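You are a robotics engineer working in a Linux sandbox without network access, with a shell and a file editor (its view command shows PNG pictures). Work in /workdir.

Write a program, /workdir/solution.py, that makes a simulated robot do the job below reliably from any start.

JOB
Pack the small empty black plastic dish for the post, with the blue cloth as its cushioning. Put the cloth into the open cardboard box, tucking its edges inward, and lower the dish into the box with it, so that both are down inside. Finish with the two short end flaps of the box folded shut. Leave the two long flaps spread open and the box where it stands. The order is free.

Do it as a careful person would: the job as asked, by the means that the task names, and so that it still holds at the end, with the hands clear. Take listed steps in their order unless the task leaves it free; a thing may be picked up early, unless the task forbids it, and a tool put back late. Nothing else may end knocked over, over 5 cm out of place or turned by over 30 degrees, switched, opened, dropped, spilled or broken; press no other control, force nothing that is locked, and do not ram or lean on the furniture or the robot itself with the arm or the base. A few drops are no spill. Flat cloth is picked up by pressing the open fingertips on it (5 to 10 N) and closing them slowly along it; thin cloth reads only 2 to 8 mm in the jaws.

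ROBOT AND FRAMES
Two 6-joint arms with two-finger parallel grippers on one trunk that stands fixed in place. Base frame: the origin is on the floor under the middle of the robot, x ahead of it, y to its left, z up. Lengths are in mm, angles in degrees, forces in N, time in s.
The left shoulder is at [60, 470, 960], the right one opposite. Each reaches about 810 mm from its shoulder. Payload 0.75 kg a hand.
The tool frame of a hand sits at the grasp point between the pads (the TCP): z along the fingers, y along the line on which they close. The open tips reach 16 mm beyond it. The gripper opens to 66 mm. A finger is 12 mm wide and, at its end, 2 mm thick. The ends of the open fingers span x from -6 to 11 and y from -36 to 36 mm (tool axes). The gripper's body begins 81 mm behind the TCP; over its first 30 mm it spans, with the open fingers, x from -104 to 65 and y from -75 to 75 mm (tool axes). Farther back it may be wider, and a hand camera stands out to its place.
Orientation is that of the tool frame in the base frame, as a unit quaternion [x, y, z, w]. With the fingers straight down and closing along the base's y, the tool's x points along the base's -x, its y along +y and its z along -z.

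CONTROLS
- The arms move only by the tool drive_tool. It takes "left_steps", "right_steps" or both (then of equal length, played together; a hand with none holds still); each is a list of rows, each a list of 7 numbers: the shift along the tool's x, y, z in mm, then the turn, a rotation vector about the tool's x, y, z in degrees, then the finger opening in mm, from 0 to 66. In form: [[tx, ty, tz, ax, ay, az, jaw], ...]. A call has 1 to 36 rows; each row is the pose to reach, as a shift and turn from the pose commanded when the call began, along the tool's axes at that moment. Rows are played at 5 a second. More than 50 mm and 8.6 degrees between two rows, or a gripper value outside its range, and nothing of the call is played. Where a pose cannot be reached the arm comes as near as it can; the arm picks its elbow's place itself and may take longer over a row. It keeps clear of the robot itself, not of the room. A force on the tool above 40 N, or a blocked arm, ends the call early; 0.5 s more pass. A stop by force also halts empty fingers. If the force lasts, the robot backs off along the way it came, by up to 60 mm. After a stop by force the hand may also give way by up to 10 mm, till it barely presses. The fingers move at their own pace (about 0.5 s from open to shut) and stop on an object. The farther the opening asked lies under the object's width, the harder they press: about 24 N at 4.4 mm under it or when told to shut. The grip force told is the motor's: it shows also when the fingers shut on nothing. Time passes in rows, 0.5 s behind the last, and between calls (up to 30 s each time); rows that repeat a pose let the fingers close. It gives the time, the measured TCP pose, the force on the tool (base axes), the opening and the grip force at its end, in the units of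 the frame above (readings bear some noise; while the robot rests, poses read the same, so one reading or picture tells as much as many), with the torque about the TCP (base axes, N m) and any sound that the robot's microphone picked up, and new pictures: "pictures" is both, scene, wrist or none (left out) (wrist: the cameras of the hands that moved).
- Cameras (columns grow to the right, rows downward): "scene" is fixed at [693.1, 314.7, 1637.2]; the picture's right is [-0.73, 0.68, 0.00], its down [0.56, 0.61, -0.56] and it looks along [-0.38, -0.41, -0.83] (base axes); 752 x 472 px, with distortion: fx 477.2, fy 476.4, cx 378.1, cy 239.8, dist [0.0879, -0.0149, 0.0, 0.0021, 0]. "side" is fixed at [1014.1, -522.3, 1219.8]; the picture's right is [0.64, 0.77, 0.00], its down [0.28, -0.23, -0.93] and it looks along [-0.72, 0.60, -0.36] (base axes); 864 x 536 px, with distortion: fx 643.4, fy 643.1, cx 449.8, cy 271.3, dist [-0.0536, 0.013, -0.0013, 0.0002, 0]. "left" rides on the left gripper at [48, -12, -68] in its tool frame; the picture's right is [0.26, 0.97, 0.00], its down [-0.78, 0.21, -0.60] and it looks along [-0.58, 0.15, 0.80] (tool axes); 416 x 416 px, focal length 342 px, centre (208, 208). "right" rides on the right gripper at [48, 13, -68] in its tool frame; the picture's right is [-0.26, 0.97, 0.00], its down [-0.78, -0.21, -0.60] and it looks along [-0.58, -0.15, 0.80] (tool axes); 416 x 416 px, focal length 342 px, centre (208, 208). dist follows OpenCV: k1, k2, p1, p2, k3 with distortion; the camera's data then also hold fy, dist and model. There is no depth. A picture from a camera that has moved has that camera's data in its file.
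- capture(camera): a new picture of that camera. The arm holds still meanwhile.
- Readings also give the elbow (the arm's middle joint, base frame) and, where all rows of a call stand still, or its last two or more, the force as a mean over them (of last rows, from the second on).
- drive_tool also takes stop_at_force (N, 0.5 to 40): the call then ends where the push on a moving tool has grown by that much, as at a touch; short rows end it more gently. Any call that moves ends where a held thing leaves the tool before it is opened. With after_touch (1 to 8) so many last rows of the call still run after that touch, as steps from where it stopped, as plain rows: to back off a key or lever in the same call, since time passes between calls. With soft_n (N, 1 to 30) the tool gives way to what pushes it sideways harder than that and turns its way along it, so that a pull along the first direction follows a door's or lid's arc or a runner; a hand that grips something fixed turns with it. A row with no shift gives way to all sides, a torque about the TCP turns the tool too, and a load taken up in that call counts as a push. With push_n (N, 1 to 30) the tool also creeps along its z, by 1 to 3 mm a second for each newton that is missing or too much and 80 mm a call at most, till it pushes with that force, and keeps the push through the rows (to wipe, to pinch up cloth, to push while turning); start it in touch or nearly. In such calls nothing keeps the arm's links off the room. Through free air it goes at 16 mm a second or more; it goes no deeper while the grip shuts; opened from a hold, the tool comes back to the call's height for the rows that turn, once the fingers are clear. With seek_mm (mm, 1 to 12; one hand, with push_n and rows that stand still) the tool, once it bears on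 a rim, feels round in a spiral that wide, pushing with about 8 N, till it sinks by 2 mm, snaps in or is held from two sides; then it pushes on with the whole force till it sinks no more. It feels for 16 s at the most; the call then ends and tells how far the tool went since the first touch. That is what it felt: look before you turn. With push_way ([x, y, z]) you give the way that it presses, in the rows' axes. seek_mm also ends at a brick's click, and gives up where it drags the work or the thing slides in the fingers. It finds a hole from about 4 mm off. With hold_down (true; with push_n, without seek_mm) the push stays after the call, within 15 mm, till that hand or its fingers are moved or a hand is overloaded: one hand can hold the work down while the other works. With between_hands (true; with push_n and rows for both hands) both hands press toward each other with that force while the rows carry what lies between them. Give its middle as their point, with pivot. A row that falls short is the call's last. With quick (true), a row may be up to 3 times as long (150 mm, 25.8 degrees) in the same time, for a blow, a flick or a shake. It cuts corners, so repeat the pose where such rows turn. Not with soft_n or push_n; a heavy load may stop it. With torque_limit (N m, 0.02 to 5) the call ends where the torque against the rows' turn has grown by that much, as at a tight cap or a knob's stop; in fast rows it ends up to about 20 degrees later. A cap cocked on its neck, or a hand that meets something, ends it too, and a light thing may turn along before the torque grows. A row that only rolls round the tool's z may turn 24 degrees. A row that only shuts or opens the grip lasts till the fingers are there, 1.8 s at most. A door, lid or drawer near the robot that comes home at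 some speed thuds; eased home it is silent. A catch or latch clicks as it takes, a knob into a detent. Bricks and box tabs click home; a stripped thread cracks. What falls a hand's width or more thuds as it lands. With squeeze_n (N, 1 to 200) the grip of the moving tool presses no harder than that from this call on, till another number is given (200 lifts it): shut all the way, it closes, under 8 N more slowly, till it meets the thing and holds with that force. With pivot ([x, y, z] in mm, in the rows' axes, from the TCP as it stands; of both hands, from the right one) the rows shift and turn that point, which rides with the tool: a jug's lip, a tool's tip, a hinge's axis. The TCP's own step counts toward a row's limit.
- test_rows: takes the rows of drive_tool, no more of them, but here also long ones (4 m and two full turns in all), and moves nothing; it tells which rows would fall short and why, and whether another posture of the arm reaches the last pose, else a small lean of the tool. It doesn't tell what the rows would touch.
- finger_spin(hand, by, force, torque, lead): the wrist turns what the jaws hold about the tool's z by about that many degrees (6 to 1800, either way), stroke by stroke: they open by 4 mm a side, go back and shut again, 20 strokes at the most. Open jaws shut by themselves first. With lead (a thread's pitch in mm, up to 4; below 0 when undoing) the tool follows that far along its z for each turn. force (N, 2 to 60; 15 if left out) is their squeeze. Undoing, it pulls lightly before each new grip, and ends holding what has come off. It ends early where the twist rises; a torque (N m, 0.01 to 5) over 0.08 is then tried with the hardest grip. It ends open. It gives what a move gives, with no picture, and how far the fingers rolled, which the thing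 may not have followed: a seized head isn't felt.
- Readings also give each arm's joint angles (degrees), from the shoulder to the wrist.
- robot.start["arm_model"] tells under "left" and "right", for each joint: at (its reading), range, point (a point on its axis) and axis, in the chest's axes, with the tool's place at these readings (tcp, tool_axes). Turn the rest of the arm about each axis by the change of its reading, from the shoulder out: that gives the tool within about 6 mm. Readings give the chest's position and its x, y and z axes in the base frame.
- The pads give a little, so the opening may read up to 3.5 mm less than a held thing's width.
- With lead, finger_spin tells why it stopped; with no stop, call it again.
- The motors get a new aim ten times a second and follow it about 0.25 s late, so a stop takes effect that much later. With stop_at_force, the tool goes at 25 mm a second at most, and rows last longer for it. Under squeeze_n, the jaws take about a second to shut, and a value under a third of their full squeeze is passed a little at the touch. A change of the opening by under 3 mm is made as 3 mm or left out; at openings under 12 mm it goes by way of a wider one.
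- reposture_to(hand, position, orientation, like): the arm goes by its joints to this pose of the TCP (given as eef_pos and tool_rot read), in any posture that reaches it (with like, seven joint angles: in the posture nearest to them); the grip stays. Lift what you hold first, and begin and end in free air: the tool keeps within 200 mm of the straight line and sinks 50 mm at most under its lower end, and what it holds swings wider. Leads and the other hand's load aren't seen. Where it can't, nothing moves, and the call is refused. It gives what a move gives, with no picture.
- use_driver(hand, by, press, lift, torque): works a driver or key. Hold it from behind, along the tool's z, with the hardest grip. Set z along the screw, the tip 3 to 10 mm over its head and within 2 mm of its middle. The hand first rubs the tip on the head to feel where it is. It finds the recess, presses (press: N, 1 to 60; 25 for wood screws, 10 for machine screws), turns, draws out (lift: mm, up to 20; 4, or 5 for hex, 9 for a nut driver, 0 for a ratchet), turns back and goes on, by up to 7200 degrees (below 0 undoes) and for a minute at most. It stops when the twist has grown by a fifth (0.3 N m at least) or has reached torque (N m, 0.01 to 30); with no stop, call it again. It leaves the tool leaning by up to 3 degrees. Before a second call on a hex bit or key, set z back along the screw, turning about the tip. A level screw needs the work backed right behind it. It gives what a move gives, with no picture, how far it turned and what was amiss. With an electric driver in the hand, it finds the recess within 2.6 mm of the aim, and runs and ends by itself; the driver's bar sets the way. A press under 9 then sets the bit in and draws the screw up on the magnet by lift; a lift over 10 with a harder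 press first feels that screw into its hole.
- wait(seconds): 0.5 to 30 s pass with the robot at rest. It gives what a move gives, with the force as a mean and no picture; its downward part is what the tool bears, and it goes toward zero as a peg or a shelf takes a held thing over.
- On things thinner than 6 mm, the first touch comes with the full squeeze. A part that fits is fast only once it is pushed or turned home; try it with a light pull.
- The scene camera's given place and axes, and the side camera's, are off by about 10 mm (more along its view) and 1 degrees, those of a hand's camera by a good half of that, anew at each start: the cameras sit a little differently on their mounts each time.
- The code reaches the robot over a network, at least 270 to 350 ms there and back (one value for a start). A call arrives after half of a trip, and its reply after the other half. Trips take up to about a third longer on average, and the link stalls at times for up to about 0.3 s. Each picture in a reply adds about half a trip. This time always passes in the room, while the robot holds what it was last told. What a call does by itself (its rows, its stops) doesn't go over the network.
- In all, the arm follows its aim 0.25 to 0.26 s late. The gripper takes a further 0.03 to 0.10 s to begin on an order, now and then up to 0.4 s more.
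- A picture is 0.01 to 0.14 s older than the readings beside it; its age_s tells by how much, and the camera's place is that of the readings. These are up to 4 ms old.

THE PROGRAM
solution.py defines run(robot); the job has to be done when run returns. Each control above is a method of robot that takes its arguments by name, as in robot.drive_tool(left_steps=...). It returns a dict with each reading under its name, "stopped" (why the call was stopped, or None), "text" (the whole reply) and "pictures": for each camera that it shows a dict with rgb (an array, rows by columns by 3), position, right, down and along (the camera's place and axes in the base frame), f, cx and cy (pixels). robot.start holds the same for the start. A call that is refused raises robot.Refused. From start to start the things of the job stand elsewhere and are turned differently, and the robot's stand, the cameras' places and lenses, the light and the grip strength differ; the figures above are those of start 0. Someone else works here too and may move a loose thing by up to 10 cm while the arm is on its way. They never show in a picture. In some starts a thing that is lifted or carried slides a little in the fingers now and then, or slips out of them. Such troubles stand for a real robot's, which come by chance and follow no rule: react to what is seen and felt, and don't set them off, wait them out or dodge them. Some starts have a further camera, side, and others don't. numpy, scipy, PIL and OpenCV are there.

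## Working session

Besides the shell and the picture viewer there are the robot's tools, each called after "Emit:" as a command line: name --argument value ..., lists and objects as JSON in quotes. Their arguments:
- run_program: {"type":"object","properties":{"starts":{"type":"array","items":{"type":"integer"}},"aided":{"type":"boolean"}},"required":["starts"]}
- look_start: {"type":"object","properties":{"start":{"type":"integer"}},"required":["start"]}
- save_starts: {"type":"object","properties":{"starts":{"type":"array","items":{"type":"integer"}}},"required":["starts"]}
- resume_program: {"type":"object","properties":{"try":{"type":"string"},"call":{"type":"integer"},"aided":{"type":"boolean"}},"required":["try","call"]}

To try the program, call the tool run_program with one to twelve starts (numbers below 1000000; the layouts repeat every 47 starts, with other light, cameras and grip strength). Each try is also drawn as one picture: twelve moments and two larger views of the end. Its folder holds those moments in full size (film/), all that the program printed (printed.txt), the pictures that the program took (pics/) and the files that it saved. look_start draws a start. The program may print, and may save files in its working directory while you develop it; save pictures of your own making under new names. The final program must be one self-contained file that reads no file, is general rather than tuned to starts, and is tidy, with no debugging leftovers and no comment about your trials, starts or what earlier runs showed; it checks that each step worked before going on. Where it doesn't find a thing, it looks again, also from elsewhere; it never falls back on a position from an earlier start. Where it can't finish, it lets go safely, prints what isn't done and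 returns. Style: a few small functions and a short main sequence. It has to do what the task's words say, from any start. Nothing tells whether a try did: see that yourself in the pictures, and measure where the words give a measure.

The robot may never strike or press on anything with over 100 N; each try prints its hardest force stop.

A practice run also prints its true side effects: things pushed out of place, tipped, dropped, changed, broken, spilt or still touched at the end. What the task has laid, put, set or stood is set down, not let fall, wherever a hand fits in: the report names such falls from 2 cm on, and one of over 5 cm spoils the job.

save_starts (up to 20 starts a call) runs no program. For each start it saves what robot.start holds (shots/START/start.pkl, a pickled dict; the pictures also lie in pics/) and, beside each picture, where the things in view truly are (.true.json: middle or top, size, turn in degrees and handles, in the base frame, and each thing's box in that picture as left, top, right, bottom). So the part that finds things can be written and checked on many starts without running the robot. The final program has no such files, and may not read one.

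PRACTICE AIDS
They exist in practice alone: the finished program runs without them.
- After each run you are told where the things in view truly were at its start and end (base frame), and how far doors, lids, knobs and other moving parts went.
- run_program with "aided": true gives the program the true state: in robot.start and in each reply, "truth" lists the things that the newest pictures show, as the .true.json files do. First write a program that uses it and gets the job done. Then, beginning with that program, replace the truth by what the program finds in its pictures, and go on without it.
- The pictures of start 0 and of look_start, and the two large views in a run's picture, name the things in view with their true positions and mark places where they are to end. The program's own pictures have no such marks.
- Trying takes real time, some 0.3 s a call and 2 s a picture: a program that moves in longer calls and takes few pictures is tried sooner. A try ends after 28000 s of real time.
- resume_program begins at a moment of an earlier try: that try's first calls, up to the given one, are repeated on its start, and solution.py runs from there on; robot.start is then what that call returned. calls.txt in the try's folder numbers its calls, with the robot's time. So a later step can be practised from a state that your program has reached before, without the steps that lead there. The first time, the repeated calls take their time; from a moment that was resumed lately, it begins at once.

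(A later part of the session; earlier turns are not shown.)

```bash
cd /workdir; cat src/p2b.py src/p3.py
```

```text
def edge_strength(view, pixels, normals, offsets):
    """Change of brightness and colour across an edge, at offsets (pixels) along its normals."""
    def read(image, distances):
        spots = np.float32(pixels[:, None] + distances[:, None] * normals[:, None])
        return cv2.remap(np.float32(image), spots, None, cv2.INTER_LINEAR)

    steps = [read(image, offsets + 1) - read(image, offsets - 1) for image in (view.light, 2 * view.warmth)]
    return norm(steps, axis=0) * (read(cv2.erode(view.free, np.ones((5, 5)), borderValue=0), offsets) > 0.99)


def edge_points(view, edges, plates, pose, camera):
    """Points on the edges that no plate hides, with their pixels and their normals in the picture."""
    runs = [along(a, b, 4) for a, b in edges]
    points = np.concatenate([(run[1:] + run[:-1]) / 2 for run in runs])
    pixels = view.project(apply(pose, points), camera)
    ahead = view.project(apply(pose, np.concatenate([run[1:] for run in runs])), camera) - pixels
    normals = ahead[:, ::-1] * (1, -1) / np.maximum(norm(ahead, axis=1, keepdims=True), 1e-6)
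    seen = cv2.remap(view.free, np.float32(pixels[None]), None, cv2.INTER_NEAREST)[0] > 0
    rays = apply(inv(pose), camera[:3, 3]) - points
    for a, b, _, d in plates:
        to_plate = inv(np.array([b - a, d - a, np.cross(b - a, d - a)]))
        start, way = (points - a) @ to_plate, rays @ to_plate
        share = -start[:, 2] / (way[:, 2] + 1e-12)
        hit = (np.abs(start[:, :2] + share[:, None] * way[:, :2] - 0.5) < 0.51).all(axis=1)
        seen &= ~(hit & (share * norm(rays, axis=1) > 4))
    return points[seen], pixels[seen], normals[seen]


def corrected(pose, error):
    """The hand's true pose, given its read pose and the error of the reading (height and two tilts)."""
    return shift(z=error[0]) @ turned_in_place(pose, [*error[1:], 0])


def fit_edges(view, edges, plates, pose, hand, error, doubt):
    """Fit a thing on the table, and the error of the hand's reading, to the edges in a wrist picture.

    Returns the pose, the error, and the share of the edges that the picture confirms.
    """
    mount = inv(corrected(hand, error)) @ view.pose
    guess = np.r_[pose[:2, 3], bearing(pose[:, 0]), error]

    def misses(trial):
        placed = view.project(apply(on_table(*trial[:3]), points), corrected(hand, trial[3:]) @ mount)
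        return np.r_[((placed - targets) * normals).sum(axis=1), 4 * (trial[3:] - error) / doubt]

    for radius in (16, 12, 8, 6, 4, 3):
        camera = corrected(hand, guess[3:]) @ mount
        points, pixels, normals = edge_points(view, edges, plates, on_table(*guess[:3]), camera)
        if len(points) < 30:
            return pose, error, 0.0
        offsets = np.arange(-radius, radius + 0.1, 0.5)
        strength = edge_strength(view, pixels, normals, offsets)
        best = (strength * np.exp(-0.5 * (offsets / radius) ** 2)).argmax(axis=1)
        clear = strength.max(axis=1) > 0.05
        points, targets, normals = points[clear], (pixels + offsets[best, None] * normals)[clear], normals[clear]
        scale = max(radius / 4, 0.8) ** 2
        weights = scale / (scale + misses(guess) ** 2) if radius < 16 else np.ones(len(points) + 3)
        weights[-3:] = 1
        guess = least_squares(lambda trial: np.sqrt(weights) * misses(trial), guess, method="trf").x
    view.pose = corrected(hand, guess[3:]) @ mount
    return on_table(*guess[:3]), guess[3:], np.sum(np.abs(misses(guess)[:-3]) < 2) / len(clear)


def sides(corners):
    return list(zip(corners, np.roll(corners, -1, axis=0)))


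def box_edges(plates):
    return [edge for flap in plates[:-5] for edge in sides(flap)] + [wall[1:3] for wall in plates[-5:-1]]


def dish_edges(view, pose):
    outline = cv2.convexHull(np.float32(view.project(apply(pose, DISH_SHAPE[0]))), returnPoints=False)
    return sides(DISH_SHAPE[0][outline.ravel()])


def flap_angle(view, box, end, expected):
    """The angle at which a short flap shows as an even area with clear free edges."""
    def clarity(edges):
        _, pixels, normals = edge_points(view, edges, box_plates({}), box, view.pose)
        if len(pixels) < 6:
            return 0.0
        strength = edge_strength(view, pixels, normals, np.array([-0.7, 0.7])).mean(axis=1)
        return np.mean(strength / (strength + 0.15))

    def support(angle):
        flap = flap_plate(hinge(end), angle, BOX_Y - 1)
        face = apply(box, dotted([0.75 * flap + 0.25 * flap.mean(axis=0)]))[None]
        light = view.sample(view.light, face)[view.sample(view.free, face) > 0.99]
        if len(light) < 8:
            return 0.0
        likelihood = 1.3 if abs(angle - expected) < 20 else 1.0
        return likelihood * (clarity(sides(flap)[1:2]) + clarity(sides(flap)[0:3:2])) / (1 + light.std() / 0.05)

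    return max(range(-82, 93, 2), key=support)


def share_of_opening(view, box, colour):
    inside = view.silhouette(apply(box, OPENING)) * view.free > 0
    return colour[inside].mean()


def overhang(view, box):
    """A frame on the rim (x inward) amid the longest stretch that the cloth hangs over, or None."""
    longest, middle = 2, None
    for side, half in zip((0, 90, 180, 270), (BOX_Y, BOX_X) * 2):
        line = along(-8 * X - half * Y, -8 * X + half * Y, 4)[1:-1]
        covered = line[view.sample(view.blue() * view.free, apply(box @ hinge(side), line)[None])[0] > 0.5, 1]
        if len(covered) > longest:
            longest = len(covered)
            middle = box @ hinge(side) @ shift(y=np.clip(covered[longest // 2], 35 - half, half - 35))
    return middle


# Moving

class Arm:
    """One arm. Its callers speak of true poses; it allows for reading errors and joint friction."""

    def __init__(self, robot, side, readings):
        self.robot, self.side, self.readings = robot, side, readings
        self.shoulder, self.sign = SHOULDERS[side], np.sign(SHOULDERS[side][1])
        self.error, self.jaw, self.picked_at = np.zeros(3), WIDE, None
        self.lead = np.array([0, 1.0, -0.3, 0, 0, 0])
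        self.resync()

    def reading(self, name):
        return self.readings[f"{self.side}_{name}"]

    def read_pose(self):
        pose = shift(*self.reading("eef_pos"))
        pose[:3, :3] = Rotation.from_quat(self.reading("tool_rot")).as_matrix()
        return pose

    def resync(self):
        """Take the readings as the place aimed at, and infer the command that holds the arm there."""
        self.aim = self.joints(self.read_pose())
        self.command = self.pose_at(self.aim + self.lead)

    def pose(self):
        return corrected(self.pose_at(self.aim), self.error)

    def distance(self, point):
        return norm((point - self.shoulder)[:2])

    def joints(self, pose):
        """Waist, rise of the upper arm, bend of the elbow and the three wrist angles."""
        wrist = apply(pose, -HAND * Z) - self.shoulder
        span = min(norm(wrist), UPPER_ARM + FOREARM - 1)
        bend = np.arccos((span ** 2 - UPPER_ARM ** 2 - FOREARM ** 2) / (2 * UPPER_ARM * FOREARM))
        rise = np.arcsin(wrist[2] / norm(wrist)) + np.arcsin(FOREARM * np.sin(bend) / span)
        arm = [bearing(wrist), *np.degrees([rise, bend])]
        rest = turn(Y, arm[1] - arm[2]) @ turn(Z, -arm[0]) @ pose @ turn(Y, -90)
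        return np.r_[arm, np.degrees([np.arctan2(rest[1, 0], -rest[2, 0]), np.arccos(rest[0, 0]),
                                      np.arctan2(rest[0, 1], rest[0, 2])])]

    def pose_at(self, joints):
        waist, rise, bend, twist, pitch, roll = joints
        elbow = shift(*self.shoulder) @ turn(Z, waist) @ turn(Y, -rise) @ shift(UPPER_ARM)
        wrist = elbow @ turn(Y, bend) @ shift(FOREARM) @ turn(X, twist) @ turn(Y, pitch)
        return wrist @ turn(X, roll) @ shift(HAND) @ turn(Y, 90)

    def strain(self, pose):
        """By how much this pose passes each of the arm's limits, roughly in mm."""
        wrist = apply(pose, -HAND * Z) - self.shoulder
        excess = max(norm(wrist) - STRETCH, 0)
        _, rise, _, twist, pitch, roll = self.joints(shift(*-excess * wrist / norm(wrist)) @ pose)
        angles = 13 - rise, abs(twist) - 100, pitch - 120, 22 - pitch, abs(roll) - 145
        return np.r_[excess, 4 * np.maximum(angles, 0)]

    def eased(self, pose):
        """This pose with the fingers leaning outward just as far as the arm needs to reach it."""
        outward = turn(Z, bearing(pose[:3, 3] - self.shoulder))[:3, :3]
        span, back = ((vector @ outward)[::2] for vector in (pose[:3, 3] - self.shoulder, -HAND * pose[:3, 2]))
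        cosine = ((STRETCH + 4) ** 2 - span @ span - HAND ** 2) / (2 * norm(span) * norm(back))
        lean = np.degrees(np.arccos(np.clip(cosine, -1, 1))) + bearing(span) - bearing(back) % 360
        return turned_in_place(pose, -max(lean, 0) * outward[:, 1])

    def facing(self, point, lean=0.0):
        """The hand at a point, leaning outward from the shoulder, its camera looking outward too."""
        return shift(*point) @ turn(Z, bearing(point - self.shoulder)) @ turn(Y, -lean) @ DOWN

    def shape(self):
        hand = self.read_pose()
        cube = 45 * np.array(list(product((-1, 1), repeat=3)))
        chain = [self.shoulder - 100 * Z, self.shoulder, self.reading("elbow"), apply(hand, -HAND * Z)]
        links = [np.r_[cube + a, cube + b] for a, b in zip(chain, chain[1:])]
        return [apply(hand, part) for part in hand_shape(self.reading("opening"))] + links

    def drive(self, rows, **options):
        """Play rows; False if the robot stopped them early."""
        self.readings.update(self.robot.drive_tool(**{self.side + "_steps": rows}, **options))
        if self.readings["stopped"] or options:
            self.resync()
        if self.readings["stopped"]:
            self.command = self.read_pose()
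        return not self.readings["stopped"]

    def follow(self, poses, jaw=None):
        """Go through closely spaced poses while the opening changes evenly to jaw."""
        jaws = np.linspace(self.jaw, self.jaw if jaw is None else jaw, len(poses) + 1)[1:]
        way, last = [], self.command
        for pose, self.jaw in zip(poses, jaws):
            joints = self.joints(corrected(self.eased(pose), -self.error))
            slack = (-0.1, 0.25, -0.9, 0, 0, 0), (0.1, 0.0049 * self.distance(pose[:3, 3]), 0.2, 0, 0, 0)
            self.lead, self.aim = np.clip(self.lead + 6 * (joints - self.aim), *slack), joints
            way += [(step, self.jaw) for step in between(last, self.pose_at(joints + self.lead), 49, 8.5)]
            last = way[-1][0]
        for first in range(0, len(way), 36):
            steps = [(inv(self.command) @ pose, opening) for pose, opening in way[first:first + 36]]
            self.command = self.command @ steps[-1][0]
            if not self.drive([[*step[:3, 3], *turn_vector(step), opening] for step, opening in steps]):
                raise Mishap(self.readings["stopped"])
        miss = inv(self.read_pose()) @ self.pose_at(self.aim)
        if norm(miss[:3, 3]) > 30 or norm(turn_vector(miss)) > 10:
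            self.resync()
            raise Mishap(f"the {self.side} hand did not arrive")

    def move(self, *poses, jaw=None, step=30):
        """Go straight from pose to pose."""
        poses = [self.pose(), *poses]
        self.follow([p for a, b in zip(poses, poses[1:]) for p in between(a, b, step, step / 5 + 1)], jaw)

    def travel(self, goal, height=TRAVEL, jaw=None):
        """Go through free air, with one more go after a stop: a stretched arm feels its own friction."""
        try:
            self.cross(goal, height, jaw)
        except Mishap:
            self.cross(goal, height, jaw)

    def cross(self, goal, height, jaw):
        """Rise to a safe height, cross over with the wrist turning the way its joints allow, and descend."""
        start = self.pose()
        ends = [self.eased(shift(z=max(0, height - pose[2, 3])) @ pose) for pose in (start, goal)]
        first, last = (self.joints(pose) for pose in ends)
        count = int(max(norm((ends[1] - ends[0])[:3, 3]) / 40, norm((last - first)[[0, 3, 4, 5]]) / 7.5)) + 2
        crossing = [self.pose_at(joints) for joints in np.linspace(first, last, count)]
        for pose, point in zip(crossing, np.linspace(ends[0][:3, 3], ends[1][:3, 3], count)):
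            pose[:3, 3] = point
        self.follow(between(start, ends[0], 35, 7) + crossing[1:] + between(ends[1], goal, 35, 7), jaw)
        self.command = self.pose_at(self.joints(self.read_pose()) + self.lead)

    def reposture(self):
        """Go back by the joints to the posture that the arm started in."""
        position, orientation, like = (self.robot.start[f"{self.side}_{name}"] for name in ("eef_pos", "tool_rot", "joint angles"))
        with suppress(self.robot.Refused):
            self.readings.update(self.robot.reposture_to(hand=self.side, position=position, orientation=orientation, like=like))
        self.resync()

    def grip(self, jaw):
        self.jaw = jaw
        self.drive([[0, 0, 0, 0, 0, 0, jaw]] * 2)

    def press(self, force, jaws):
        """Press straight down for one row per opening."""
        self.jaw = jaws[-1]
        way = self.command[:3, :3].T @ -Z
        self.drive([[0, 0, 0, 0, 0, 0, jaw] for jaw in jaws], push_n=force, push_way=way.tolist())

    def holds(self):
        return self.jaw == 0 and self.reading("opening") > 0.8

    def confirm_hold(self, name):
        if not self.holds():
            raise Mishap(f"the {name} is not in the fingers")

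    def release(self, jaw):
        """Open a little and draw the fingers out."""
        self.picked_at = None
        self.grip(max(jaw, self.jaw))
        drawn = self.pose() @ shift(z=-40)
        self.move(drawn, shift(z=60) @ drawn, step=15)


def between(start, end, step, swing):
    """Poses on the straight way to end, at most step mm and swing degrees apart."""
    offset, vector = end[:3, 3] - start[:3, 3], turn_vector(end @ inv(start))
    count = int(max(norm(offset) / step, norm(vector) / swing)) + 1
    return [shift(*offset * share) @ turned_in_place(start, vector * share) for share in np.arange(1, count + 1) / count]


# Planning

def plan(ways, freedoms):
    """The best of several ways to do a step, as (arm, poses).

    A way is (arm, function). The function takes some numbers, each best at zero and about 1 for a
    tolerable deviation, and gives named stations: (pose, opening, obstacle points).
    """
    def faults(numbers, arm, way):
        stations = way(*numbers).values()
        cramped = [12 - room(*station) for station in stations]
        strained = np.concatenate([arm.strain(pose) for pose, _, _ in stations])
        return np.r_[numbers, np.maximum(cramped, 0) / 3, strained / 3]

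    results = []
    for arm, way in sorted(ways, key=lambda option: norm(faults(np.zeros(freedoms), *option)))[:12]:
        fit = least_squares(faults, np.zeros(freedoms), args=(arm, way), ftol=0.01, max_nfev=25)
        results.append((fit.cost, arm, {name: station[0] for name, station in way(*fit.x).items()}))
    return min(results, key=lambda result: result[0])[1:]
```

```bash
cd /workdir; cat src/p4.py src/p5.py
```

```text
# Finding the things

class Bench:
    """The two arms, and where the things were last seen."""

    SIGHT = {"box": (RIM, 330), "dish": (DISH_Z, 260), "cloth": (0, 460)}   # height and distance of a look

    def __init__(self, robot):
        readings = dict(robot.start)
        self.robot, self.arms = robot, [Arm(robot, side, readings) for side in SHOULDERS]
        self.flaps = {0: FLAP_OPEN, 180: FLAP_OPEN}
        self.places, self.first_places = {}, {}

    def view(self, arm=None):
        """A new picture from this arm's hand, or from the scene camera."""
        camera = arm.side if arm else "scene"
        view = View(self.robot.capture(camera=camera)["pictures"][camera], [p for a in self.arms for p in a.shape()])
        if arm:
            view.pose = corrected(arm.read_pose(), arm.error) @ inv(arm.read_pose()) @ view.pose
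        return view

    def obstacles(self, without=None):
        flaps = {end: angle for end, angle in self.flaps.items() if end != without}
        return apply(self.places["box"], dotted(box_plates(flaps)))

    def out_from_under(self, points, margin):
        """The shortest shift that leaves a margin between these points and the box's flaps, seen from above."""
        box, exits = self.places["box"], []
        for (axis, size), sign in product(enumerate((BOX_X + FLAP, BOX_Y + FLAP)), (1, -1)):
            way = sign * box[:3, axis]
            exits.append(way * max(size + margin - np.min((points - box[:3, 3]) @ way), 0))
        return shift(*min(exits, key=norm))

    def homeward(self):
        """A short shift that takes the box back toward its first place, if it has clearly been nudged."""
        offset = (self.first_places["box"] - self.places["box"])[:3, 3]
        return shift(*offset * np.clip(norm(offset) - 10, 0, 20) / max(norm(offset), 1))

    def nearest_arm(self, *names):
        for name in names:
            if name not in self.places:
                self.search(name)
        return min(self.arms, key=lambda arm: max(arm.distance(self.places[name][:3, 3]) for name in names))

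    def park(self, arm):
        rest = arm.facing(arm.shoulder + (220, -60 * arm.sign, 130))
        if norm((arm.pose() - rest)[:3, 3]) > 30:
            arm.travel(rest, jaw=WIDE)

    def clear_hands(self):
        """Put back what a hand still carries, let go, and take both hands out of the way."""
        for arm in self.arms:
            try:
                if arm.holds() and arm.picked_at is not None:
                    arm.travel(arm.picked_at)
                if arm.pose()[2, 3] < TRAVEL - 40:
                    arm.release(30)
                self.park(arm)
            except (Mishap, self.robot.Refused):
                arm.reposture()

    def spot(self, view, name, within=None, yaw=None):
        """The thing's pose in this picture, or None. With within, only that near its last place."""
        if name != "box":
            view.hide(apply(self.places["box"], box_plates(self.flaps)))
        if name == "cloth":
            cells = GRID[blue_patch(view)]
            return shift(*cells.mean(axis=0)) if len(cells) * CELL ** 2 > 0.1 * CLOTH ** 2 else None
        allowed = REACH < 830
        if within:
            distance = norm(GRID - self.places[name][:3, 3], axis=2) / within
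            allowed = (distance < 1) * (1 - 0.08 * distance)
        looks = (view.card(), box_plates(self.flaps), OPENING) if name == "box" else (view.dark(), DISH_SHAPE, DISH_FLOOR)
        score, pose = match(view, *looks, allowed, yaw)
        if name in self.places and pose[:, 0] @ self.places[name][:, 0] < 0:
            pose = pose @ turn(Z, 180)
        return pose if score > 0.55 else None

    def look_at(self, arm, point, distance):
        """Point the hand's camera at a place from the shoulder's side, and take a picture."""
        for lean in range(0, 46, 2):
            pose = arm.facing(point, lean) @ shift(0.44 * distance - 48, -0.07 * distance * arm.sign, 68 - 0.89 * distance)
            pose[2, 3] = max(pose[2, 3], TRAVEL - 30)
            if not arm.strain(pose).any():
                break
        self.park(next(other for other in self.arms if other is not arm))
        arm.travel(pose, TRAVEL - 30, WIDE)
        return self.view(arm)

    def search(self, name):
        """Find a thing anywhere: in the scene picture, else by looking over the table with both hands."""
        def views():
            yield self.view()
            for arm in self.arms:
                self.park(arm)
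            yield self.view()
            for angle, arm in product((30, 55, 5, -20), self.arms):
                point = apply(on_table(*arm.shoulder[:2], -angle * arm.sign), 540 * X)
                yield self.look_at(arm, point, 500)

        for view in views():
            pose = self.spot(view, name)
            if pose is not None:
                self.places[name] = pose
                return
        raise Mishap(f"the {name} was not found")

    def inspect(self, arm, name, along_it=0):
        """Measure a thing's pose from close by with this arm's camera, and return the picture."""
        height, distance = self.SIGHT[name]
        for attempt in range(5):
            expected = self.places[name]
            view = self.look_at(arm, apply(expected, (along_it, 0, height)), distance + 15 * attempt)
            pose = self.spot(view, name, within=180)
            if pose is None:
                self.search(name)
                continue
            self.places[name] = pose
            if norm((pose - expected)[:3, 3]) < 60 and (name == "cloth" or self.refine(arm, view, name)):
                return view
        raise Mishap(f"the {name} could not be measured")

    def refine(self, arm, view, name):
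        pose, plates = self.places[name], box_plates(self.flaps) if name == "box" else []
        edges, doubt = (box_edges(plates), (10, 3, 3)) if name == "box" else (dish_edges(view, pose), (2, 0.5, 0.5))
        pose, error, share = fit_edges(view, edges, plates, pose, arm.read_pose(), arm.error, doubt)
        if share > 0.5:
            self.places[name], arm.error = pose, error
            self.first_places.setdefault(name, pose)
        return share > 0.5


# The cloth

INSET = 25.0                                    # of the pinch from the cloth's edge
LAYING = (-50, 245), (15, 210), (50, 150), (75, 95), (75, 72)    # along the box and above its foot


def cloth_holds(view):
    """For each edge of the cloth: a frame just inside its middle (x outward), and how low it hangs from there."""
    patch = blue_patch(view)
    corners = cv2.boxPoints(cv2.minAreaRect(np.float32(GRID[patch][:, :2])))
    solid = GRID[cv2.erode(np.uint8(patch | (view.from_above(view.free) < 1)), np.ones((9, 9))) > 0][:, :2]
    crumpled = max(1 - cv2.contourArea(corners) / CLOTH ** 2, 0)
    for a, b in sides(corners):
        outward = (a + b) / 2 - corners.mean(axis=0)
        wanted = (a + b) / 2 - INSET * outward / norm(outward)
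        point = solid[norm(solid - wanted, axis=1).argmin()]
        yield on_table(*point, bearing(outward)), norm(corners - point, axis=1).max() + crumpled * CLOTH / 2


def cloth_ways(bench, arm, holds):
    """Pinch the cloth at an edge and lay it out along the box: that makes the flattest bed."""
    obstacles = bench.obstacles()

    def way(hold, hang, flip, end, y, skew, lean, pitch, tilt):
        pinch = hold @ shift(0, 15 * y, 3) @ turn(Z, flip + 15 * skew) @ turn(Y, 25 * lean) @ DOWN @ shift(z=-TIP)
        lane, hand = bench.places["box"] @ turn(Z, end), turn([15 * tilt, 15 * pitch, 0]) @ turn(Z, flip) @ DOWN
        return {"pinch": (pinch, WIDE, obstacles), "laid": (lane @ shift(75, 0, 72) @ hand, 44, obstacles),
                "high": (arm.eased(lane @ shift(0, 0, RIM + hang + 35) @ hand), 0, obstacles)}

    return [(arm, partial(way, *hold, flip, end)) for hold, flip, end in product(holds, (0, 180), (0, 180))]


def lay_cloth(bench):
    arm = bench.nearest_arm("box", "cloth")
    bench.inspect(arm, "box")
    _, poses = plan(cloth_ways(bench, arm, list(cloth_holds(bench.inspect(arm, "cloth")))), 5)
    pinch, laid = poses["pinch"], poses["laid"]
    arm.travel(shift(z=70) @ pinch)
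    arm.move(shift(z=8) @ pinch)
    arm.press(7, [WIDE] * 10 + list(np.linspace(62, 0, 16)) + [0, 0])
    arm.grip(0)
    arm.confirm_hold("cloth")
    arm.picked_at = shift(z=20) @ pinch
    lane = bench.places["box"] @ turn(Z, 0 if apply(inv(bench.places["box"]), laid[:3, 3])[0] > 0 else 180)

    def at(x, y, z):
        return shift(*apply(lane, (x, y, z)) - laid[:3, 3]) @ laid

    high = poses["high"][2, 3] - TABLE
    arm.move(bench.out_from_under(pinch[:3, 3], 110) @ shift(z=80) @ pinch)
    arm.travel(at(0, 0, high), TABLE + high + 25)
    arm.confirm_hold("cloth")
    arm.move(*(at(0, y, high - 80) for y in (0, 60, -60, 0)), step=25)
    arm.move(at(-78, 0, high - RIM - 30), step=25)
    arm.move(*(at(x, 0, min(z, high - RIM - 55)) for x, z in LAYING), step=20)
    arm.release(44)


def tuck_ways(bench, arm, rim):
    """Pinch the cloth where it crosses the rim, and draw it down the wall to the middle of the box."""
    obstacles, middle = bench.obstacles(), apply(inv(rim), bench.places["box"][:3, 3])[:2]
    path = {"above": (3, 0, 80), "pinch": (3, 0, 8), "inside": (22, 0, 8), "down": (22, 0, -50), "middle": (*middle, -50)}

    def way(flip, skew, pitch, tilt):
        hand = turn([12 * tilt, 12 * pitch, 0]) @ turn(Z, flip + 15 * skew) @ DOWN @ shift(z=-TIP)
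        return {name: (arm.eased(rim @ shift(*point) @ hand), WIDE if name in ("above", "pinch") else 0, obstacles)
                for name, point in path.items()}

    return [(arm, partial(way, flip)) for flip in (0, 180)]


def tuck_cloth(bench, arm, rim):
    _, poses = plan(tuck_ways(bench, arm, rim), 3)
    arm.travel(poses["above"])
    arm.move(poses["pinch"], step=12)
    arm.grip(0)
    arm.move(poses["inside"], poses["down"], poses["middle"], step=12)
    arm.release(44)


def pack_cloth(bench):
    """Lay the cloth into the box, and tuck in whatever hangs over the rim."""
    arm = bench.nearest_arm("box")
    for _ in range(6):
        view, box = bench.inspect(arm, "box"), bench.places["box"]
        rim = overhang(view, box)
        if rim is not None:
            tuck_cloth(bench, arm, rim)
        elif share_of_opening(view, box, view.blue()) > 0.1:
            return
        else:
            lay_cloth(bench)
    raise Mishap("the cloth is not all in the box")


# The dish

def dish_ways(bench, arms):
    """Pinch one of the dish's walls so that the same hand can also set it down in the box."""
    box, dish, obstacles = bench.places["box"], bench.places["dish"], bench.obstacles()

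    def way(arm, wall, flip, yaw, lean, tilt, x, y, pitch, roll, skew):
        rim = turn(Z, wall) @ shift((DISH_Y if wall % 180 else DISH_X) - 3.5, 0, DISH_Z - 5)
        hand = turn(X, 15 * lean) @ DOWN @ turn(Z, flip)
        pinch = dish @ rim @ turn(Y, TAPER + 8 * tilt) @ hand
        seat = box @ shift(5 * x, 4 * y, FLOOR + 18) @ turn([7 * roll, 7 * pitch, 4 * skew]) @ turn(Z, yaw)
        seated = seat @ rim @ turn(Y, TAPER) @ hand
        return {"above": (arm.eased(pinch @ shift(z=-55)), 44, obstacles), "pinch": (pinch, 44, obstacles),
                "over": (arm.eased(shift(z=45) @ seated), 4, obstacles), "seated": (seated, 14, obstacles)}

    return [(choice[0], partial(way, *choice)) for choice in product(arms, (0, 90, 180, 270), (90, -90), (0, 180))]


def lower_dish(bench):
    bench.search("dish")
    arm, _ = plan(dish_ways(bench, bench.arms), 7)
    bench.inspect(arm, "box")
    bench.inspect(arm, "dish")
    _, poses = plan(dish_ways(bench, [arm]), 7)
    arm.travel(poses["above"], TRAVEL - 30)
    expected = bench.places["dish"]
    seen = bench.spot(bench.view(arm), "dish", within=100, yaw=bearing(expected[:, 0]))
    if seen is None or norm((seen - expected)[:3, 3]) > 25:
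        raise Mishap("the dish is no longer under the hand")
    pinch = shift(*(seen - expected)[:3, 3]) @ poses["pinch"]
    arm.move(pinch @ shift(z=-35), pinch, jaw=44, step=15)
    arm.grip(0)
    arm.confirm_hold("dish")
    arm.picked_at = pinch
    aside = bench.out_from_under(apply(seen, DISH_SHAPE[0]), 20)
    arm.move(shift(z=20) @ pinch, aside @ shift(z=35) @ pinch, step=15)
    arm.travel(shift(z=125) @ poses["seated"], TRAVEL - 30)
    arm.confirm_hold("dish")
    arm.move(poses["seated"], step=12)
    arm.release(14)


def dish_in_box(bench):
    view = bench.inspect(bench.nearest_arm("box"), "box")
    return share_of_opening(view, bench.places["box"], np.abs(view.warmth) < 0.18) > 0.15


def pack_dish(bench):
    if not dish_in_box(bench):
        lower_dish(bench)
    if not dish_in_box(bench):
        raise Mishap("the dish is not in the box")


# The flaps

def on_flap(frame, angle, radius, side, hand):
    """The fingertips at a radius along the flap, pointing at its hinge; side is toward its outer face."""
    return frame @ turn(Y, angle) @ shift(-side, 0, radius) @ hand @ shift(z=-TIP)


def flap_ways(bench, arms, end):
    """Pinch the flap and turn it well past upright, since a mere push would slide the light box; then press it."""
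    frame, obstacles, angle = bench.places["box"] @ hinge(end), bench.obstacles(without=end), bench.flaps[end]

    def way(arm, flip, lean, first, last, y):
        at, hand = frame @ shift(y=12 * y), turn(X, 15 * lean) @ DOWN @ turn(Z, flip)
        start, stop = min(angle + 30, 0) + 12 * first, 42 + 5 * last
        side = 0.68 * FLAP * np.sin(np.radians(start - angle))
        return {"above": (arm.eased(on_flap(at, start, 70, side, hand)), WIDE, obstacles),
                "astride": (on_flap(at, start, 16, side, hand), WIDE, obstacles),
                "pinched": (on_flap(at, start, 16, 0, hand), 0, obstacles),
                "halfway": (on_flap(at, (start + stop) / 2, 16, 0, hand), 0, obstacles),
                "turned": (on_flap(at, stop, 16, 0, hand), 0, obstacles),
                "drawn": (arm.eased(on_flap(at, stop, 75, 6, hand)), 20, obstacles),
                "pressed": (at @ shift(34, 0, 1) @ turn(Y, 12 * first) @ hand @ shift(z=-TIP), 0, obstacles)}

    return [(choice[0], partial(way, *choice)) for choice in product(arms, (90, -90))]


def measure_flap(bench, arm, end):
    view = bench.inspect(arm, "box", along_it=hinge(end)[0, 3] * 0.7)
    bench.flaps[end] = flap_angle(view, bench.places["box"], end, bench.flaps[end])
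    return bench.flaps[end]


def fold_flap(bench, end):
    """Fold a short flap, unless it is shut already; True if it then is."""
    arm, _ = plan(flap_ways(bench, bench.arms, end), 4)
    if measure_flap(bench, arm, end) > FLAP_SHUT - 8:
        return True
    _, poses = plan(flap_ways(bench, [arm], end), 4)
    if bench.flaps[end] < 35:
        arm.travel(poses["above"])
        arm.move(poses["astride"], step=15)
        arm.move(poses["pinched"], jaw=0, step=2)
        arm.confirm_hold("flap")
        back = bench.homeward()
        poses = {name: back @ pose for name, pose in poses.items()}
        arm.move(poses["halfway"], poses["turned"], step=20)
        arm.grip(20)
        arm.move(poses["drawn"], step=15)
    axes = (bench.places["box"] @ hinge(end))[:3, :3]
    over, *down, up = (shift(*axes @ (u, 0, w)) @ poses["pressed"] for u, w in ((-14, 74), (-14, 29), (-4, 15), (0, 2), (0, 70)))
    arm.travel(over, over[2, 3] if bench.flaps[end] < 35 else TRAVEL, jaw=0)
    arm.move(*down, step=10)
    arm.press(3, [0] * 6)
    arm.move(up)
    bench.flaps[end] = FLAP_SHUT
    return measure_flap(bench, arm, end) > FLAP_SHUT - 8


def fold_flaps(bench):
    if not all([fold_flap(bench, end) for end in bench.flaps]):
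        raise Mishap("a short flap is not shut")


# The job

def persist(bench, step):
    """Try a step a few times over; True once it has worked."""
    for _ in range(4):
        try:
            step(bench)
            return True
        except (Mishap, bench.robot.Refused) as trouble:
            print(f"Trouble: {trouble}")
            bench.clear_hands()
    return False


def run(robot):
    bench = Bench(robot)
    to_do = [("putting the cloth into the box", pack_cloth), ("lowering the dish into the box", pack_dish),
             ("folding the short flaps shut", fold_flaps)]
    while to_do and persist(bench, to_do[0][1]):
        del to_do[0]
    bench.clear_hands()
    print("Not done: " + ", ".join(name for name, _ in to_do) if to_do else "Packed.")
```

```bash
cd /workdir; cat dev/key.py dev/v1.py dev/v6.py dev/debug.py; cat dev/tl.py dev/logs.py dev/beds.py; ls runs dev
```

```text
KEY = {(271.6, 102.0, 1058.6): 0, (370.7, 194.4, 1033.2): 1, (322.4, 147.7, 1033.3): 2, (283.8, 61.4, 1092.9): 3, (343.1, 89.5, 1032.6): 4, (336.3, 111.1, 1032.8): 5, (284.0, 61.9, 1090.5): 6, (260.8, 126.0, 1073.4): 7, (262.3, 124.4, 1099.7): 8, (269.8, 108.0, 1073.8): 9, (315.2, 161.5, 1097.4): 10, (336.6, 109.8, 1031.7): 11, (315.9, 275.1, 1160.6): 12, (331.8, 125.1, 1032.9): 13, (352.3, 226.0, 1033.3): 14, (279.4, 78.2, 1059.8): 15, (315.0, 162.2, 1032.8): 16, (327.3, 135.5, 1032.5): 17, (346.9, 72.3, 1031.2): 18, (336.4, 111.1, 1032.0): 19, (279.7, 80.1, 1078.4): 20, (352.5, 36.2, 1031.3): 21, (263.0, 122.8, 1093.1): 22, (345.3, 80.4, 1031.8): 23, (410.1, 301.8, 1063.2): 24, (324.5, 142.5, 1033.2): 25, (288.3, 36.4, 1078.3): 26, (335.8, 113.1, 1031.7): 27, (290.4, -0.9, 1030.7): 28, (329.6, 130.9, 1059.5): 29, (273.1, 97.5, 1061.3): 30, (338.7, 104.6, 1031.4): 31, (290.4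, 3.5, 1030.5): 32, (313.6, 165.7, 1085.2): 33, (283.5, 63.1, 1083.2): 34, (340.2, 99.4, 1032.0): 35, (337.1, 109.3, 1032.7): 36, (334.3, 115.9, 1031.6): 37, (283.3, 213.0, 1119.8): 38, (349.8, 57.4, 1031.7): 39, (349.1, 61.0, 1032.4): 40, (330.6, 385.9, 1125.8): 41, (266.5, 114.9, 1083.9): 42, (274.7, 92.8, 1061.2): 43, (352.5, 34.0, 1031.4): 44, (280.6, 436.2, 1065.0): 45, (371.1, 193.0, 1032.6): 46, (338.5, 105.8, 1032.4): 47, (328.2, 134.7, 1033.0): 48, (321.2, 149.6, 1033.7): 49, (327.1, 136.9, 1033.2): 50, (349.8, 59.2, 1031.9): 51, (347.5, 68.3, 1032.0): 52, (337.1, 110.2, 1032.8): 53, (332.7, 120.3, 1032.6): 54, (279.7, 77.8, 1068.7): 55, (282.1, 69.0, 1090.8): 56, (327.7, 133.6, 1032.3): 57, (336.2, 110.8, 1031.8): 58, (348.2, 232.2, 1057.7): 59}

_SNAP = ("release",)
def _variant(n):
    print("start", n)

_SNAP = ("release", "settle")
def _variant(n):
    print("start", n)
def settle(bench):
    arm = bench.nearest_arm("box")
    bench.inspect(arm, "box")
    d, b = _T["small plastic tub"], _T["open cardboard box"]
    where = np.subtract(d["centre"], b["centre"])[:2] + bench.places["box"][:2, 3]
    obstacles = bench.obstacles()
    def way(yaw, pitch, tilt):
        at = shift(*where, d["centre"][2] - 10) @ turn(Z, bearing(bench.places["box"][:, 0]) + yaw) @ turn([12 * tilt, 12 * pitch, 0]) @ DOWN @ shift(z=-TIP)
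        return {"above": (arm.eased(shift(z=110) @ at), 0, obstacles), "middle": (at, 0, obstacles), "deep": (shift(z=-22) @ at, 0, obstacles)}
    _, poses = plan([(arm, partial(way, yaw)) for yaw in range(0, 360, 90)], 2)
    arm.travel(poses["above"], jaw=0)
    arm.move(poses["middle"], step=15)
    arm.press(14, [0] * 16)
    arm.move(poses["above"], step=15)
_pack_dish = pack_dish
def pack_dish(bench):
    _pack_dish(bench)
    settle(bench)


# ---- development hooks ----
import time as _time, pickle as _pickle, sys as _sys, traceback as _tb
np.set_printoptions(precision=1, suppress=True, linewidth=200)
_T, _t0, _n, _LOG, _J = {}, _time.time(), [0], [], []
_SNAP = globals().get("_SNAP", ())
def _take(rep):
    for t in rep.get("truth") or []: _T[t["name"]] = t
def _tell():
    if "open cardboard box" not in _T: return
    b, d, c = _T["open cardboard box"], _T.get("small plastic tub"), _T.get("wiping cloth")
    B = inv(on_table(*b["centre"][:2], b["yaw"]))
    print("      TRUE box", b["centre"], b["yaw"], b["tilt"], "flaps", [_T[n + " box flap"]["now"] for n in ("left", "right", "front", "rear")],
          d and ("dish", d["centre"], str(apply(B, d["centre"])), (d["yaw"] - b["yaw"]) % 180 - 90, d["tilt"], d["foot_top_z"]),
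          c and ("cloth", str(apply(B, c["centre"])), c["top_z"], str(apply(B, c["own_corners"]).round().astype(int).tolist())))
class _Spy:
    def __init__(s, robot): s.r, s.start, s.Refused = robot, robot.start, robot.Refused; _take(robot.start)
    def __getattr__(s, name):
        def call(**kw):
            rep = getattr(s.r, name)(**kw); _take(rep); _n[0] += 1
            if rep.get("stopped") or "push_n" in kw: print("   TEXT", [l for l in rep["text"].split("\n") if not l.startswith(("left_", "right_", "chest", "t:", "truth"))])
            return rep
        return call
def _where():
    f = _sys._getframe(2); names = []
    while f:
        if f.f_code.co_name not in ("follow", "run", "_run", "<module>", "make_way") and f.f_globals is globals() and not f.f_code.co_name.startswith("_"): names.append(f.f_code.co_name)
        f = f.f_back
    return names
_drive = Arm.drive
def _drive2(s, rows, **kw):
    aim, cmd = s.pose_at(s.aim), s.command
    ok = _drive(s, rows, **kw); w = _where(); r = s.read_pose()
    _J.append((s.side, w, s.joints(cmd), s.joints(r), s.joints(aim), s.lead.copy()))
    print(f"#{_n[0]} {s.side[0]} {'<'.join(w[:2])} t={s.readings['t']:.0f}/{_time.time()-_t0:.0f} at={aim[:3,3].round()} err={r[:3,3]-aim[:3,3]} F={np.round(s.reading('force'))} jaw={s.reading('opening')}/{s.reading('grasp_force')}", "" if ok else "STOP " + str(s.readings["stopped"]))
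    if set(w[:2]) & set(_SNAP):
        s.robot.capture(camera="side" if "side" in s.robot.start["pictures"] else "scene"); _tell()
    return ok
Arm.drive = _drive2
_view = Bench.view
def _view2(s, arm=None):
    v = _view(s, arm); v.tag = f"{_n[0]:03d}_{arm.side if arm else 'scene'}"; return v
Bench.view = _view2
_vinit = View.__init__
def _vinit2(s, pic, shape): _vinit(s, pic, shape); s.pic, s.shape0 = pic, shape
View.__init__ = _vinit2
_match = match
def match(view, colour, shape, *a):
    sc, p = _match(view, colour, shape, *a); print(f"   match {view.tag} {len(shape)}x{len(shape[0])} score={sc:.2f} at={p[:2,3]} yaw={bearing(p[:,0]):.0f}"); return sc, p
_fit = fit_edges
def fit_edges(view, edges, plates, pose, hand, error, doubt):
    _LOG.append(dict(tag=view.tag, pic=view.pic, shape=view.shape0, hand=hand, error=error, pose=pose, box=len(plates) > 0, truth=dict(_T)))
    p, e, sh = _fit(view, edges, plates, pose, hand, error, doubt)
    _LOG[-1].update(fit=p, cam=view.pose)
    print(f"   fit {view.tag} at={p[:2,3]} yaw={bearing(p[:,0]):.1f} error={e} share={sh:.2f}", ); _tell()
    im = cv2.resize(view.pic["rgb"][..., ::-1], None, fx=1.5, fy=1.5)
    for u in edge_points(view, edges, plates, p, view.pose)[1]: cv2.circle(im, tuple(np.int32((u + .5) * 1.5)), 1, (0, 0, 255), -1)
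    cv2.imwrite(f"fit_{view.tag}.png", im)
    return p, e, sh
_plan = plan
def plan(ways, n):
    r = _plan(ways, n); print("   plan %s" % r[0].side, {k: "%s %d" % (p[:3, 3].round(), np.degrees(np.arccos(-p[2, 2]))) for k, p in r[1].items() if k in ("pinch", "laid", "seated", "astride", "turned", "middle")}); return r
_fa = flap_angle
def flap_angle(view, box, end, expected):
    a = _fa(view, box, end, expected); print("   flap", end, "expected", expected, "reads", a); return a
_so = share_of_opening
def share_of_opening(*a):
    r = _so(*a); print("   share %.2f" % r); return r
_oh = overhang
def overhang(*a):
    r = _oh(*a); print("   overhang", None if r is None else (inv(a[1]) @ r)[:2, 3]); return r
_run = run
def run(robot):
    if "_variant" in globals(): _variant(KEY.get(tuple(robot.start["left_eef_pos"])))
    try: _run(_Spy(robot))
    except Exception: _tb.print_exc(file=_sys.stdout)
    finally: _pickle.dump((_LOG, _J), open("log.pkl", "wb")); print("\n" * 2500)
import sys,re,numpy as np
# timeline of box position / flaps / dish / cloth from TRUE lines
for d in sys.argv[1:]:
    L=[l for l in open(d+'/printed.txt').read().split('\n') if l.strip()]
    print(d.split('/')[1], L[0][:60]); last='';prev=None;b0=None;out=[]
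    for l in L:
        if l.startswith('#'): last=l.split()[0]+l.split()[1]+':'+l.split()[2].split('<')[-1][:9]
        if 'STOP' in l or l.startswith(('Trouble','Not done','Traceback')): out.append('!!'+l[:150]+' '+l.split('STOP')[-1][:80]*('STOP' in l))
        m=re.search(r"TRUE box \[([-\d.]+), ([-\d.]+), [-\d.]+\] ([-\d.]+) \d+ flaps \[([-\d.]+), ([-\d.]+), ([-\d.]+), ([-\d.]+)\].*'dish', \[.*?\], '\[(.*?)\]', [-\d.]+, (\d+), \[([\d.]+), ([\d.]+)\]\) \('cloth', '\[(.*?)\]', ([\d.]+)",l)
        if m:
            g=m.groups(); b=np.array([float(v) for v in g[:3]])
            if b0 is None: b0=b
            dz=[round(float(v)) for v in g[7].split()]; c=[round(float(v)) for v in g[11].split()]
            s="b(%d,%d,%d)"%tuple(b-b0)+" f%d/%d/%d/%d"%tuple(round(float(v)) for v in g[3:7])
            s=s.replace("/-80/-80","")
            if abs(dz[0])<100 and abs(dz[1])<50: s+=f" d({dz[0]},{dz[1]}) top{float(g[10]):.0f} t{g[8]}"
            if c[2]<60 and abs(c[0])<100 and abs(c[1])<50: s+=f" c{float(g[12]):.0f}"
            if s!=prev and prev is not None: out.append(last+' '+s)
            prev=s
    print('    '+'\n    '.join(out))
import pickle,glob,sys,numpy as np
exec(''.join(open(f'/workdir/src/{p}.py').read() for p in ('p1','p2','p2b','p3','p4','p5')))
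np.set_printoptions(precision=2,suppress=True,linewidth=200)
def entries(pattern='01[0-9]_*'):
    for d in sorted(glob.glob('/workdir/runs/'+pattern)):
        try: L=pickle.load(open(d+'/log.pkl','rb'))[0]
        except Exception: continue
        for e in L:
            e['run']=d.split('/')[-1]; yield e
def view_of(e):
    v=View(e['pic'],e['shape']); v.pose=e['cam']; return v
def true_flaps(e):
    T=e['truth']; out={}
    for n in ('left','right'):
        f=T[n+' box flap']; x=apply(inv(e['fit']),f['pivot'])[0]; out[0 if x<0 else 180]=f['now']
    return out
from logs import *
import itertools
# rectified top views of the box: after the cloth, after the dish
rows=[]
def top(e):
    v=view_of(e); g=np.stack(np.broadcast_arrays(np.arange(-135,135,1.)[None,:],np.arange(85,-85,-1.)[:,None],45.),-1)
    P=v.project(apply(e['fit'],g)).astype(np.float32)
    return cv2.remap(e['pic']['rgb'][...,::-1].copy(),P,None,cv2.INTER_LINEAR)
for run,es in itertools.groupby(entries(sys.argv[1]),lambda e:e['run']):
    a=b=None
    for e in es:
        if not(e.get('box') and 'fit' in e): continue
        T=e['truth']; c=norm(np.subtract(T['wiping cloth']['centre'],T['open cardboard box']['centre'])[:2])<80; d=norm(np.subtract(T['small plastic tub']['centre'],T['open cardboard box']['centre'])[:2])<80
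        if c and not d: a=e
        if d and b is None: b=e
    ims=[top(e) if e else np.zeros((170,270,3),np.uint8) for e in (a,b)]
    t=b['truth']['small plastic tub'] if b else None
    im=np.hstack(ims); cv2.putText(im,run[9:]+(f" top{t['foot_top_z'][1]:.0f} t{t['tilt']}" if t else ''),(4,16),0,.55,(0,0,255),2); rows.append(im)
while len(rows)%3: rows.append(rows[0]*0)
cv2.imwrite('/workdir/dev/beds.png',np.vstack([np.hstack(rows[i:i+3]) for i in range(0,len(rows),3)]))
dev:
an1.py
an2.py
an3.py
an4.py
an5.py
an6.py
an7.py
base.py
beds.png
beds.py
build.sh
debug.py
e1.py
e2.py
e3.py
e4.py
key.py
kin.py
lib0.py
lib1.py
logs.py
m.png
m1.png
m2.png
mont.py
sum.py
t1.py
t10.py
t11.py
t12.py
t13.py
t14.py
t15.py
t16.py
t2.py
t3.py
t4.py
t5.py
t6.py
t7.py
t8.py
t9.py
tab.py
tl.py
v1.py
v2.py
v3.py
v4.py
v5.py
v6.py
vis0.py
x1.py
x2.py

runs:
004_start2
005_start4
006_start4
006_start7
007_start4
008_start4
009_start30
010_start0
010_start4
011_start19
011_start36
011_start39
011_start4
011_start5
011_start7
012_start1
012_start10
012_start11
012_start12
012_start13
012_start14
012_start15
012_start16
012_start3
012_start6
012_start8
012_start9
013_start1
013_start11
013_start12
013_start14
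013_start21
013_start24
013_start26
013_start3
013_start32
013_start38
013_start4
013_start43
014_start0
014_start10
014_start13
014_start15
014_start16
014_start19
014_start2
014_start26
014_start3
014_start5
014_start7
014_start9
015_start0
015_start10
015_start13
015_start16
015_start2
015_start21
015_start26
015_start4
015_start43
015_start5
015_start7
015_start9
016_start0
016_start1
016_start10
016_start11
016_start2
016_start3
016_start4
016_start5
016_start6
016_start7
016_start8
016_start9
017_start0
017_start1
017_start12
017_start13
017_start14
017_start15
017_start16
017_start17
018_start0
018_start1
018_start12
018_start13
018_start14
018_start15
018_start16
018_start17
019_start15
020_start16
021_start51
021_start53
021_start60
021_start62
021_start65
021_start68
021_start73
021_start75
021_start78
021_start81
021_start84
021_start87
```

```bash
cd /workdir; python3 dev/tl.py runs/021_start60 runs/021_start75 runs/021_start62 runs/021_start68 runs/021_start51; ls runs/021_start60 runs/021_start60/film runs/021_start60/pics | head -100
```

```text
021_start60 start None
    #19r:release b(-2,-1,0) f-30/-30 c849
    #21r:release b(-2,-1,0) f-30/-30 c853
    #40l:release b(-2,-1,0) f-30/-30 d(31,-5) top852 t12 c810
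    #52r:settle b(-2,-1,0) f-30/-30 d(29,-7) top831 t8 c806
    #54r:settle b(-2,-1,0) f-30/-30 d(28,-8) top848 t12 c809
    #69l:travel b(-14,-9,1) f-31/90 d(26,-10) top847 t10 c810
    #83l:travel b(-5,-6,-1) f84/90 d(25,-10) top847 t10 c810
021_start75 start None
    !!Trouble: the cloth is not in the fingers 
    #18r:travel b(0,0,0) f-30/-30 c851
    !!Trouble: the dish is no longer under the hand 
    #29r:release b(-10,-15,-1) f-30/-47 c851
    #31r:release b(-11,-16,-1) f-30/-48 c851
    #48r:release b(-6,-16,-3) f-30/-48 d(-32,-11) top858 t8 c832
    #59r:settle b(-6,-16,-3) f-30/-48 d(-35,-14) top841 t10 c832
    #61r:settle b(-6,-16,-3) f-30/-48 d(-35,-12) top853 t5 c832
    #75r:travel b(0,-18,-9) f90/-49 d(-38,-12) top854 t6 c832
    #89r:travel b(15,-13,-15) f88/48 d(-36,-11) top858 t8 c831
    !!Trouble: a short flap is not shut 
    #100r:travel b(15,-13,-15) f88/81 d(-36,-11) top858 t8 c831
    !!Trouble: a short flap is not shut 
    #111r:travel b(15,-14,-15) f88/90 d(-36,-11) top858 t8 c831
021_start62 start None
    #20r:release b(0,0,0) f-30/-30 c843
    #41l:release b(0,0,0) f-30/-30 d(16,3) top845 t7 c836
    #43l:release b(-1,1,0) f-30/-30 d(18,1) top848 t12 c835
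    #54r:settle b(0,1,0) f-30/-30 d(14,1) top831 t9 c833
    #56r:settle b(0,1,0) f-30/-30 d(16,1) top848 t13 c834
    #70r:travel b(-1,0,0) f-31/90 d(20,4) top849 t14 c833
    #84r:travel b(1,-2,-1) f88/90 d(21,3) top849 t14 c833
021_start68 start None
    #20r:release b(0,0,0) f-30/-30 c840
    #22r:release b(0,0,0) f-30/-30 c841
    #40r:release b(0,0,0) f-30/-30 d(-16,12) top842 t5 c821
    #51r:settle b(0,0,0) f-30/-30 d(-13,10) top824 t4 c823
    #53r:settle b(0,0,0) f-30/-30 d(-14,12) top838 t4 c818
    #67r:travel b(-3,-9,0) f-30/90 d(-13,13) top838 t4 c819
    #81r:travel b(-2,-6,0) f90/90 d(-15,13) top838 t4 c820
021_start51 start 51
    #20r:release b(0,0,0) f-30/-30 c836
    #41l:release b(0,0,0) f-30/-30 d(9,-12) top855 t14 c820
    #43l:release b(-1,4,0) f-30/-30 d(12,-12) top856 t15 c820
    #51r:settle b(-1,4,0) f-30/-30 d(12,-12) top855 t15 c819
    #53r:settle b(-1,4,0) f-30/-30 d(6,-13) top833 t12 c817
    #55r:settle b(-1,4,0) f-30/-30 d(9,-13) top851 t15 c818
    #69r:travel b(13,12,0) f-30/90 d(12,-13) top852 t15 c817
    #83r:travel b(16,8,-1) f90/90 d(16,-12) top852 t16 c818
runs/021_start60:
calls.txt
film
film.png
fit_004_right.png
fit_007_right.png
fit_024_right.png
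fit_026_right.png
fit_030_left.png
fit_032_left.png
fit_046_right.png
fit_048_right.png
fit_058_left.png
fit_070_left.png
fit_072_left.png
fit_084_left.png
log.pkl
pics
printed.txt
solution.py

runs/021_start60/film:
00_0s.png
01_10s.png
02_21s.png
03_46s.png
04_58s.png
05_76s.png
06_88s.png
07_110s.png
08_124s.png
09_149s.png
10_166s.png
11_193s.png

runs/021_start60/pics:
000_left.json
000_left.png
000_right.json
000_right.png
000_scene.json
000_scene.png
000_side.json
000_side.png
001_scene.json
001_scene.png
005_right.json
005_right.png
006_scene.json
006_scene.png
008_right.json
008_right.png
011_right.json
011_right.png
027_side.json
027_side.png
029_side.json
029_side.png
032_right.json
032_right.png
034_right.json
034_right.png
035_scene.json
035_scene.png
039_left.json
039_left.png
042_left.json
042_left.png
045_left.json
045_left.png
054_side.json
054_side.png
056_side.json
056_side.png
060_right.json
060_right.png
063_right.json
063_right.png
067_side.json
067_side.png
069_side.json
069_side.png
072_side.json
072_side.png
076_left.json
076_left.png
091_left.json
091_left.png
093_left.json
093_left.png
108_left.json
108_left.png
```

```bash
cd /workdir/dev; python3 beds.py '021_*'; cat mont.py
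```

```text
import sys,cv2,numpy as np
def mont(files,out,cols=3,w=None,labels=None):
    ims=[cv2.imread(f) if isinstance(f,str) else f for f in files]
    if w is None: w=ims[0].shape[1]
    ims=[cv2.resize(i,(w,int(i.shape[0]*w/i.shape[1])),interpolation=cv2.INTER_AREA) for i in ims]
    h=max(i.shape[0] for i in ims)
    rows=(len(ims)+cols-1)//cols
    M=np.zeros((rows*h,cols*w,3),np.uint8)
    for k,i in enumerate(ims):
        i=i.copy()
        t=labels[k] if labels else (files[k][-28:] if isinstance(files[k],str) else str(k))
        cv2.putText(i,str(t),(3,14),0,0.45,(0,0,255),1)
        M[(k//cols)*h:(k//cols)*h+i.shape[0],(k%cols)*w:(k%cols+1)*w]=i
    cv2.imwrite(out,M)
if __name__=='__main__':
    mont(sys.argv[4:],sys.argv[1],int(sys.argv[2]),int(sys.argv[3]))
```

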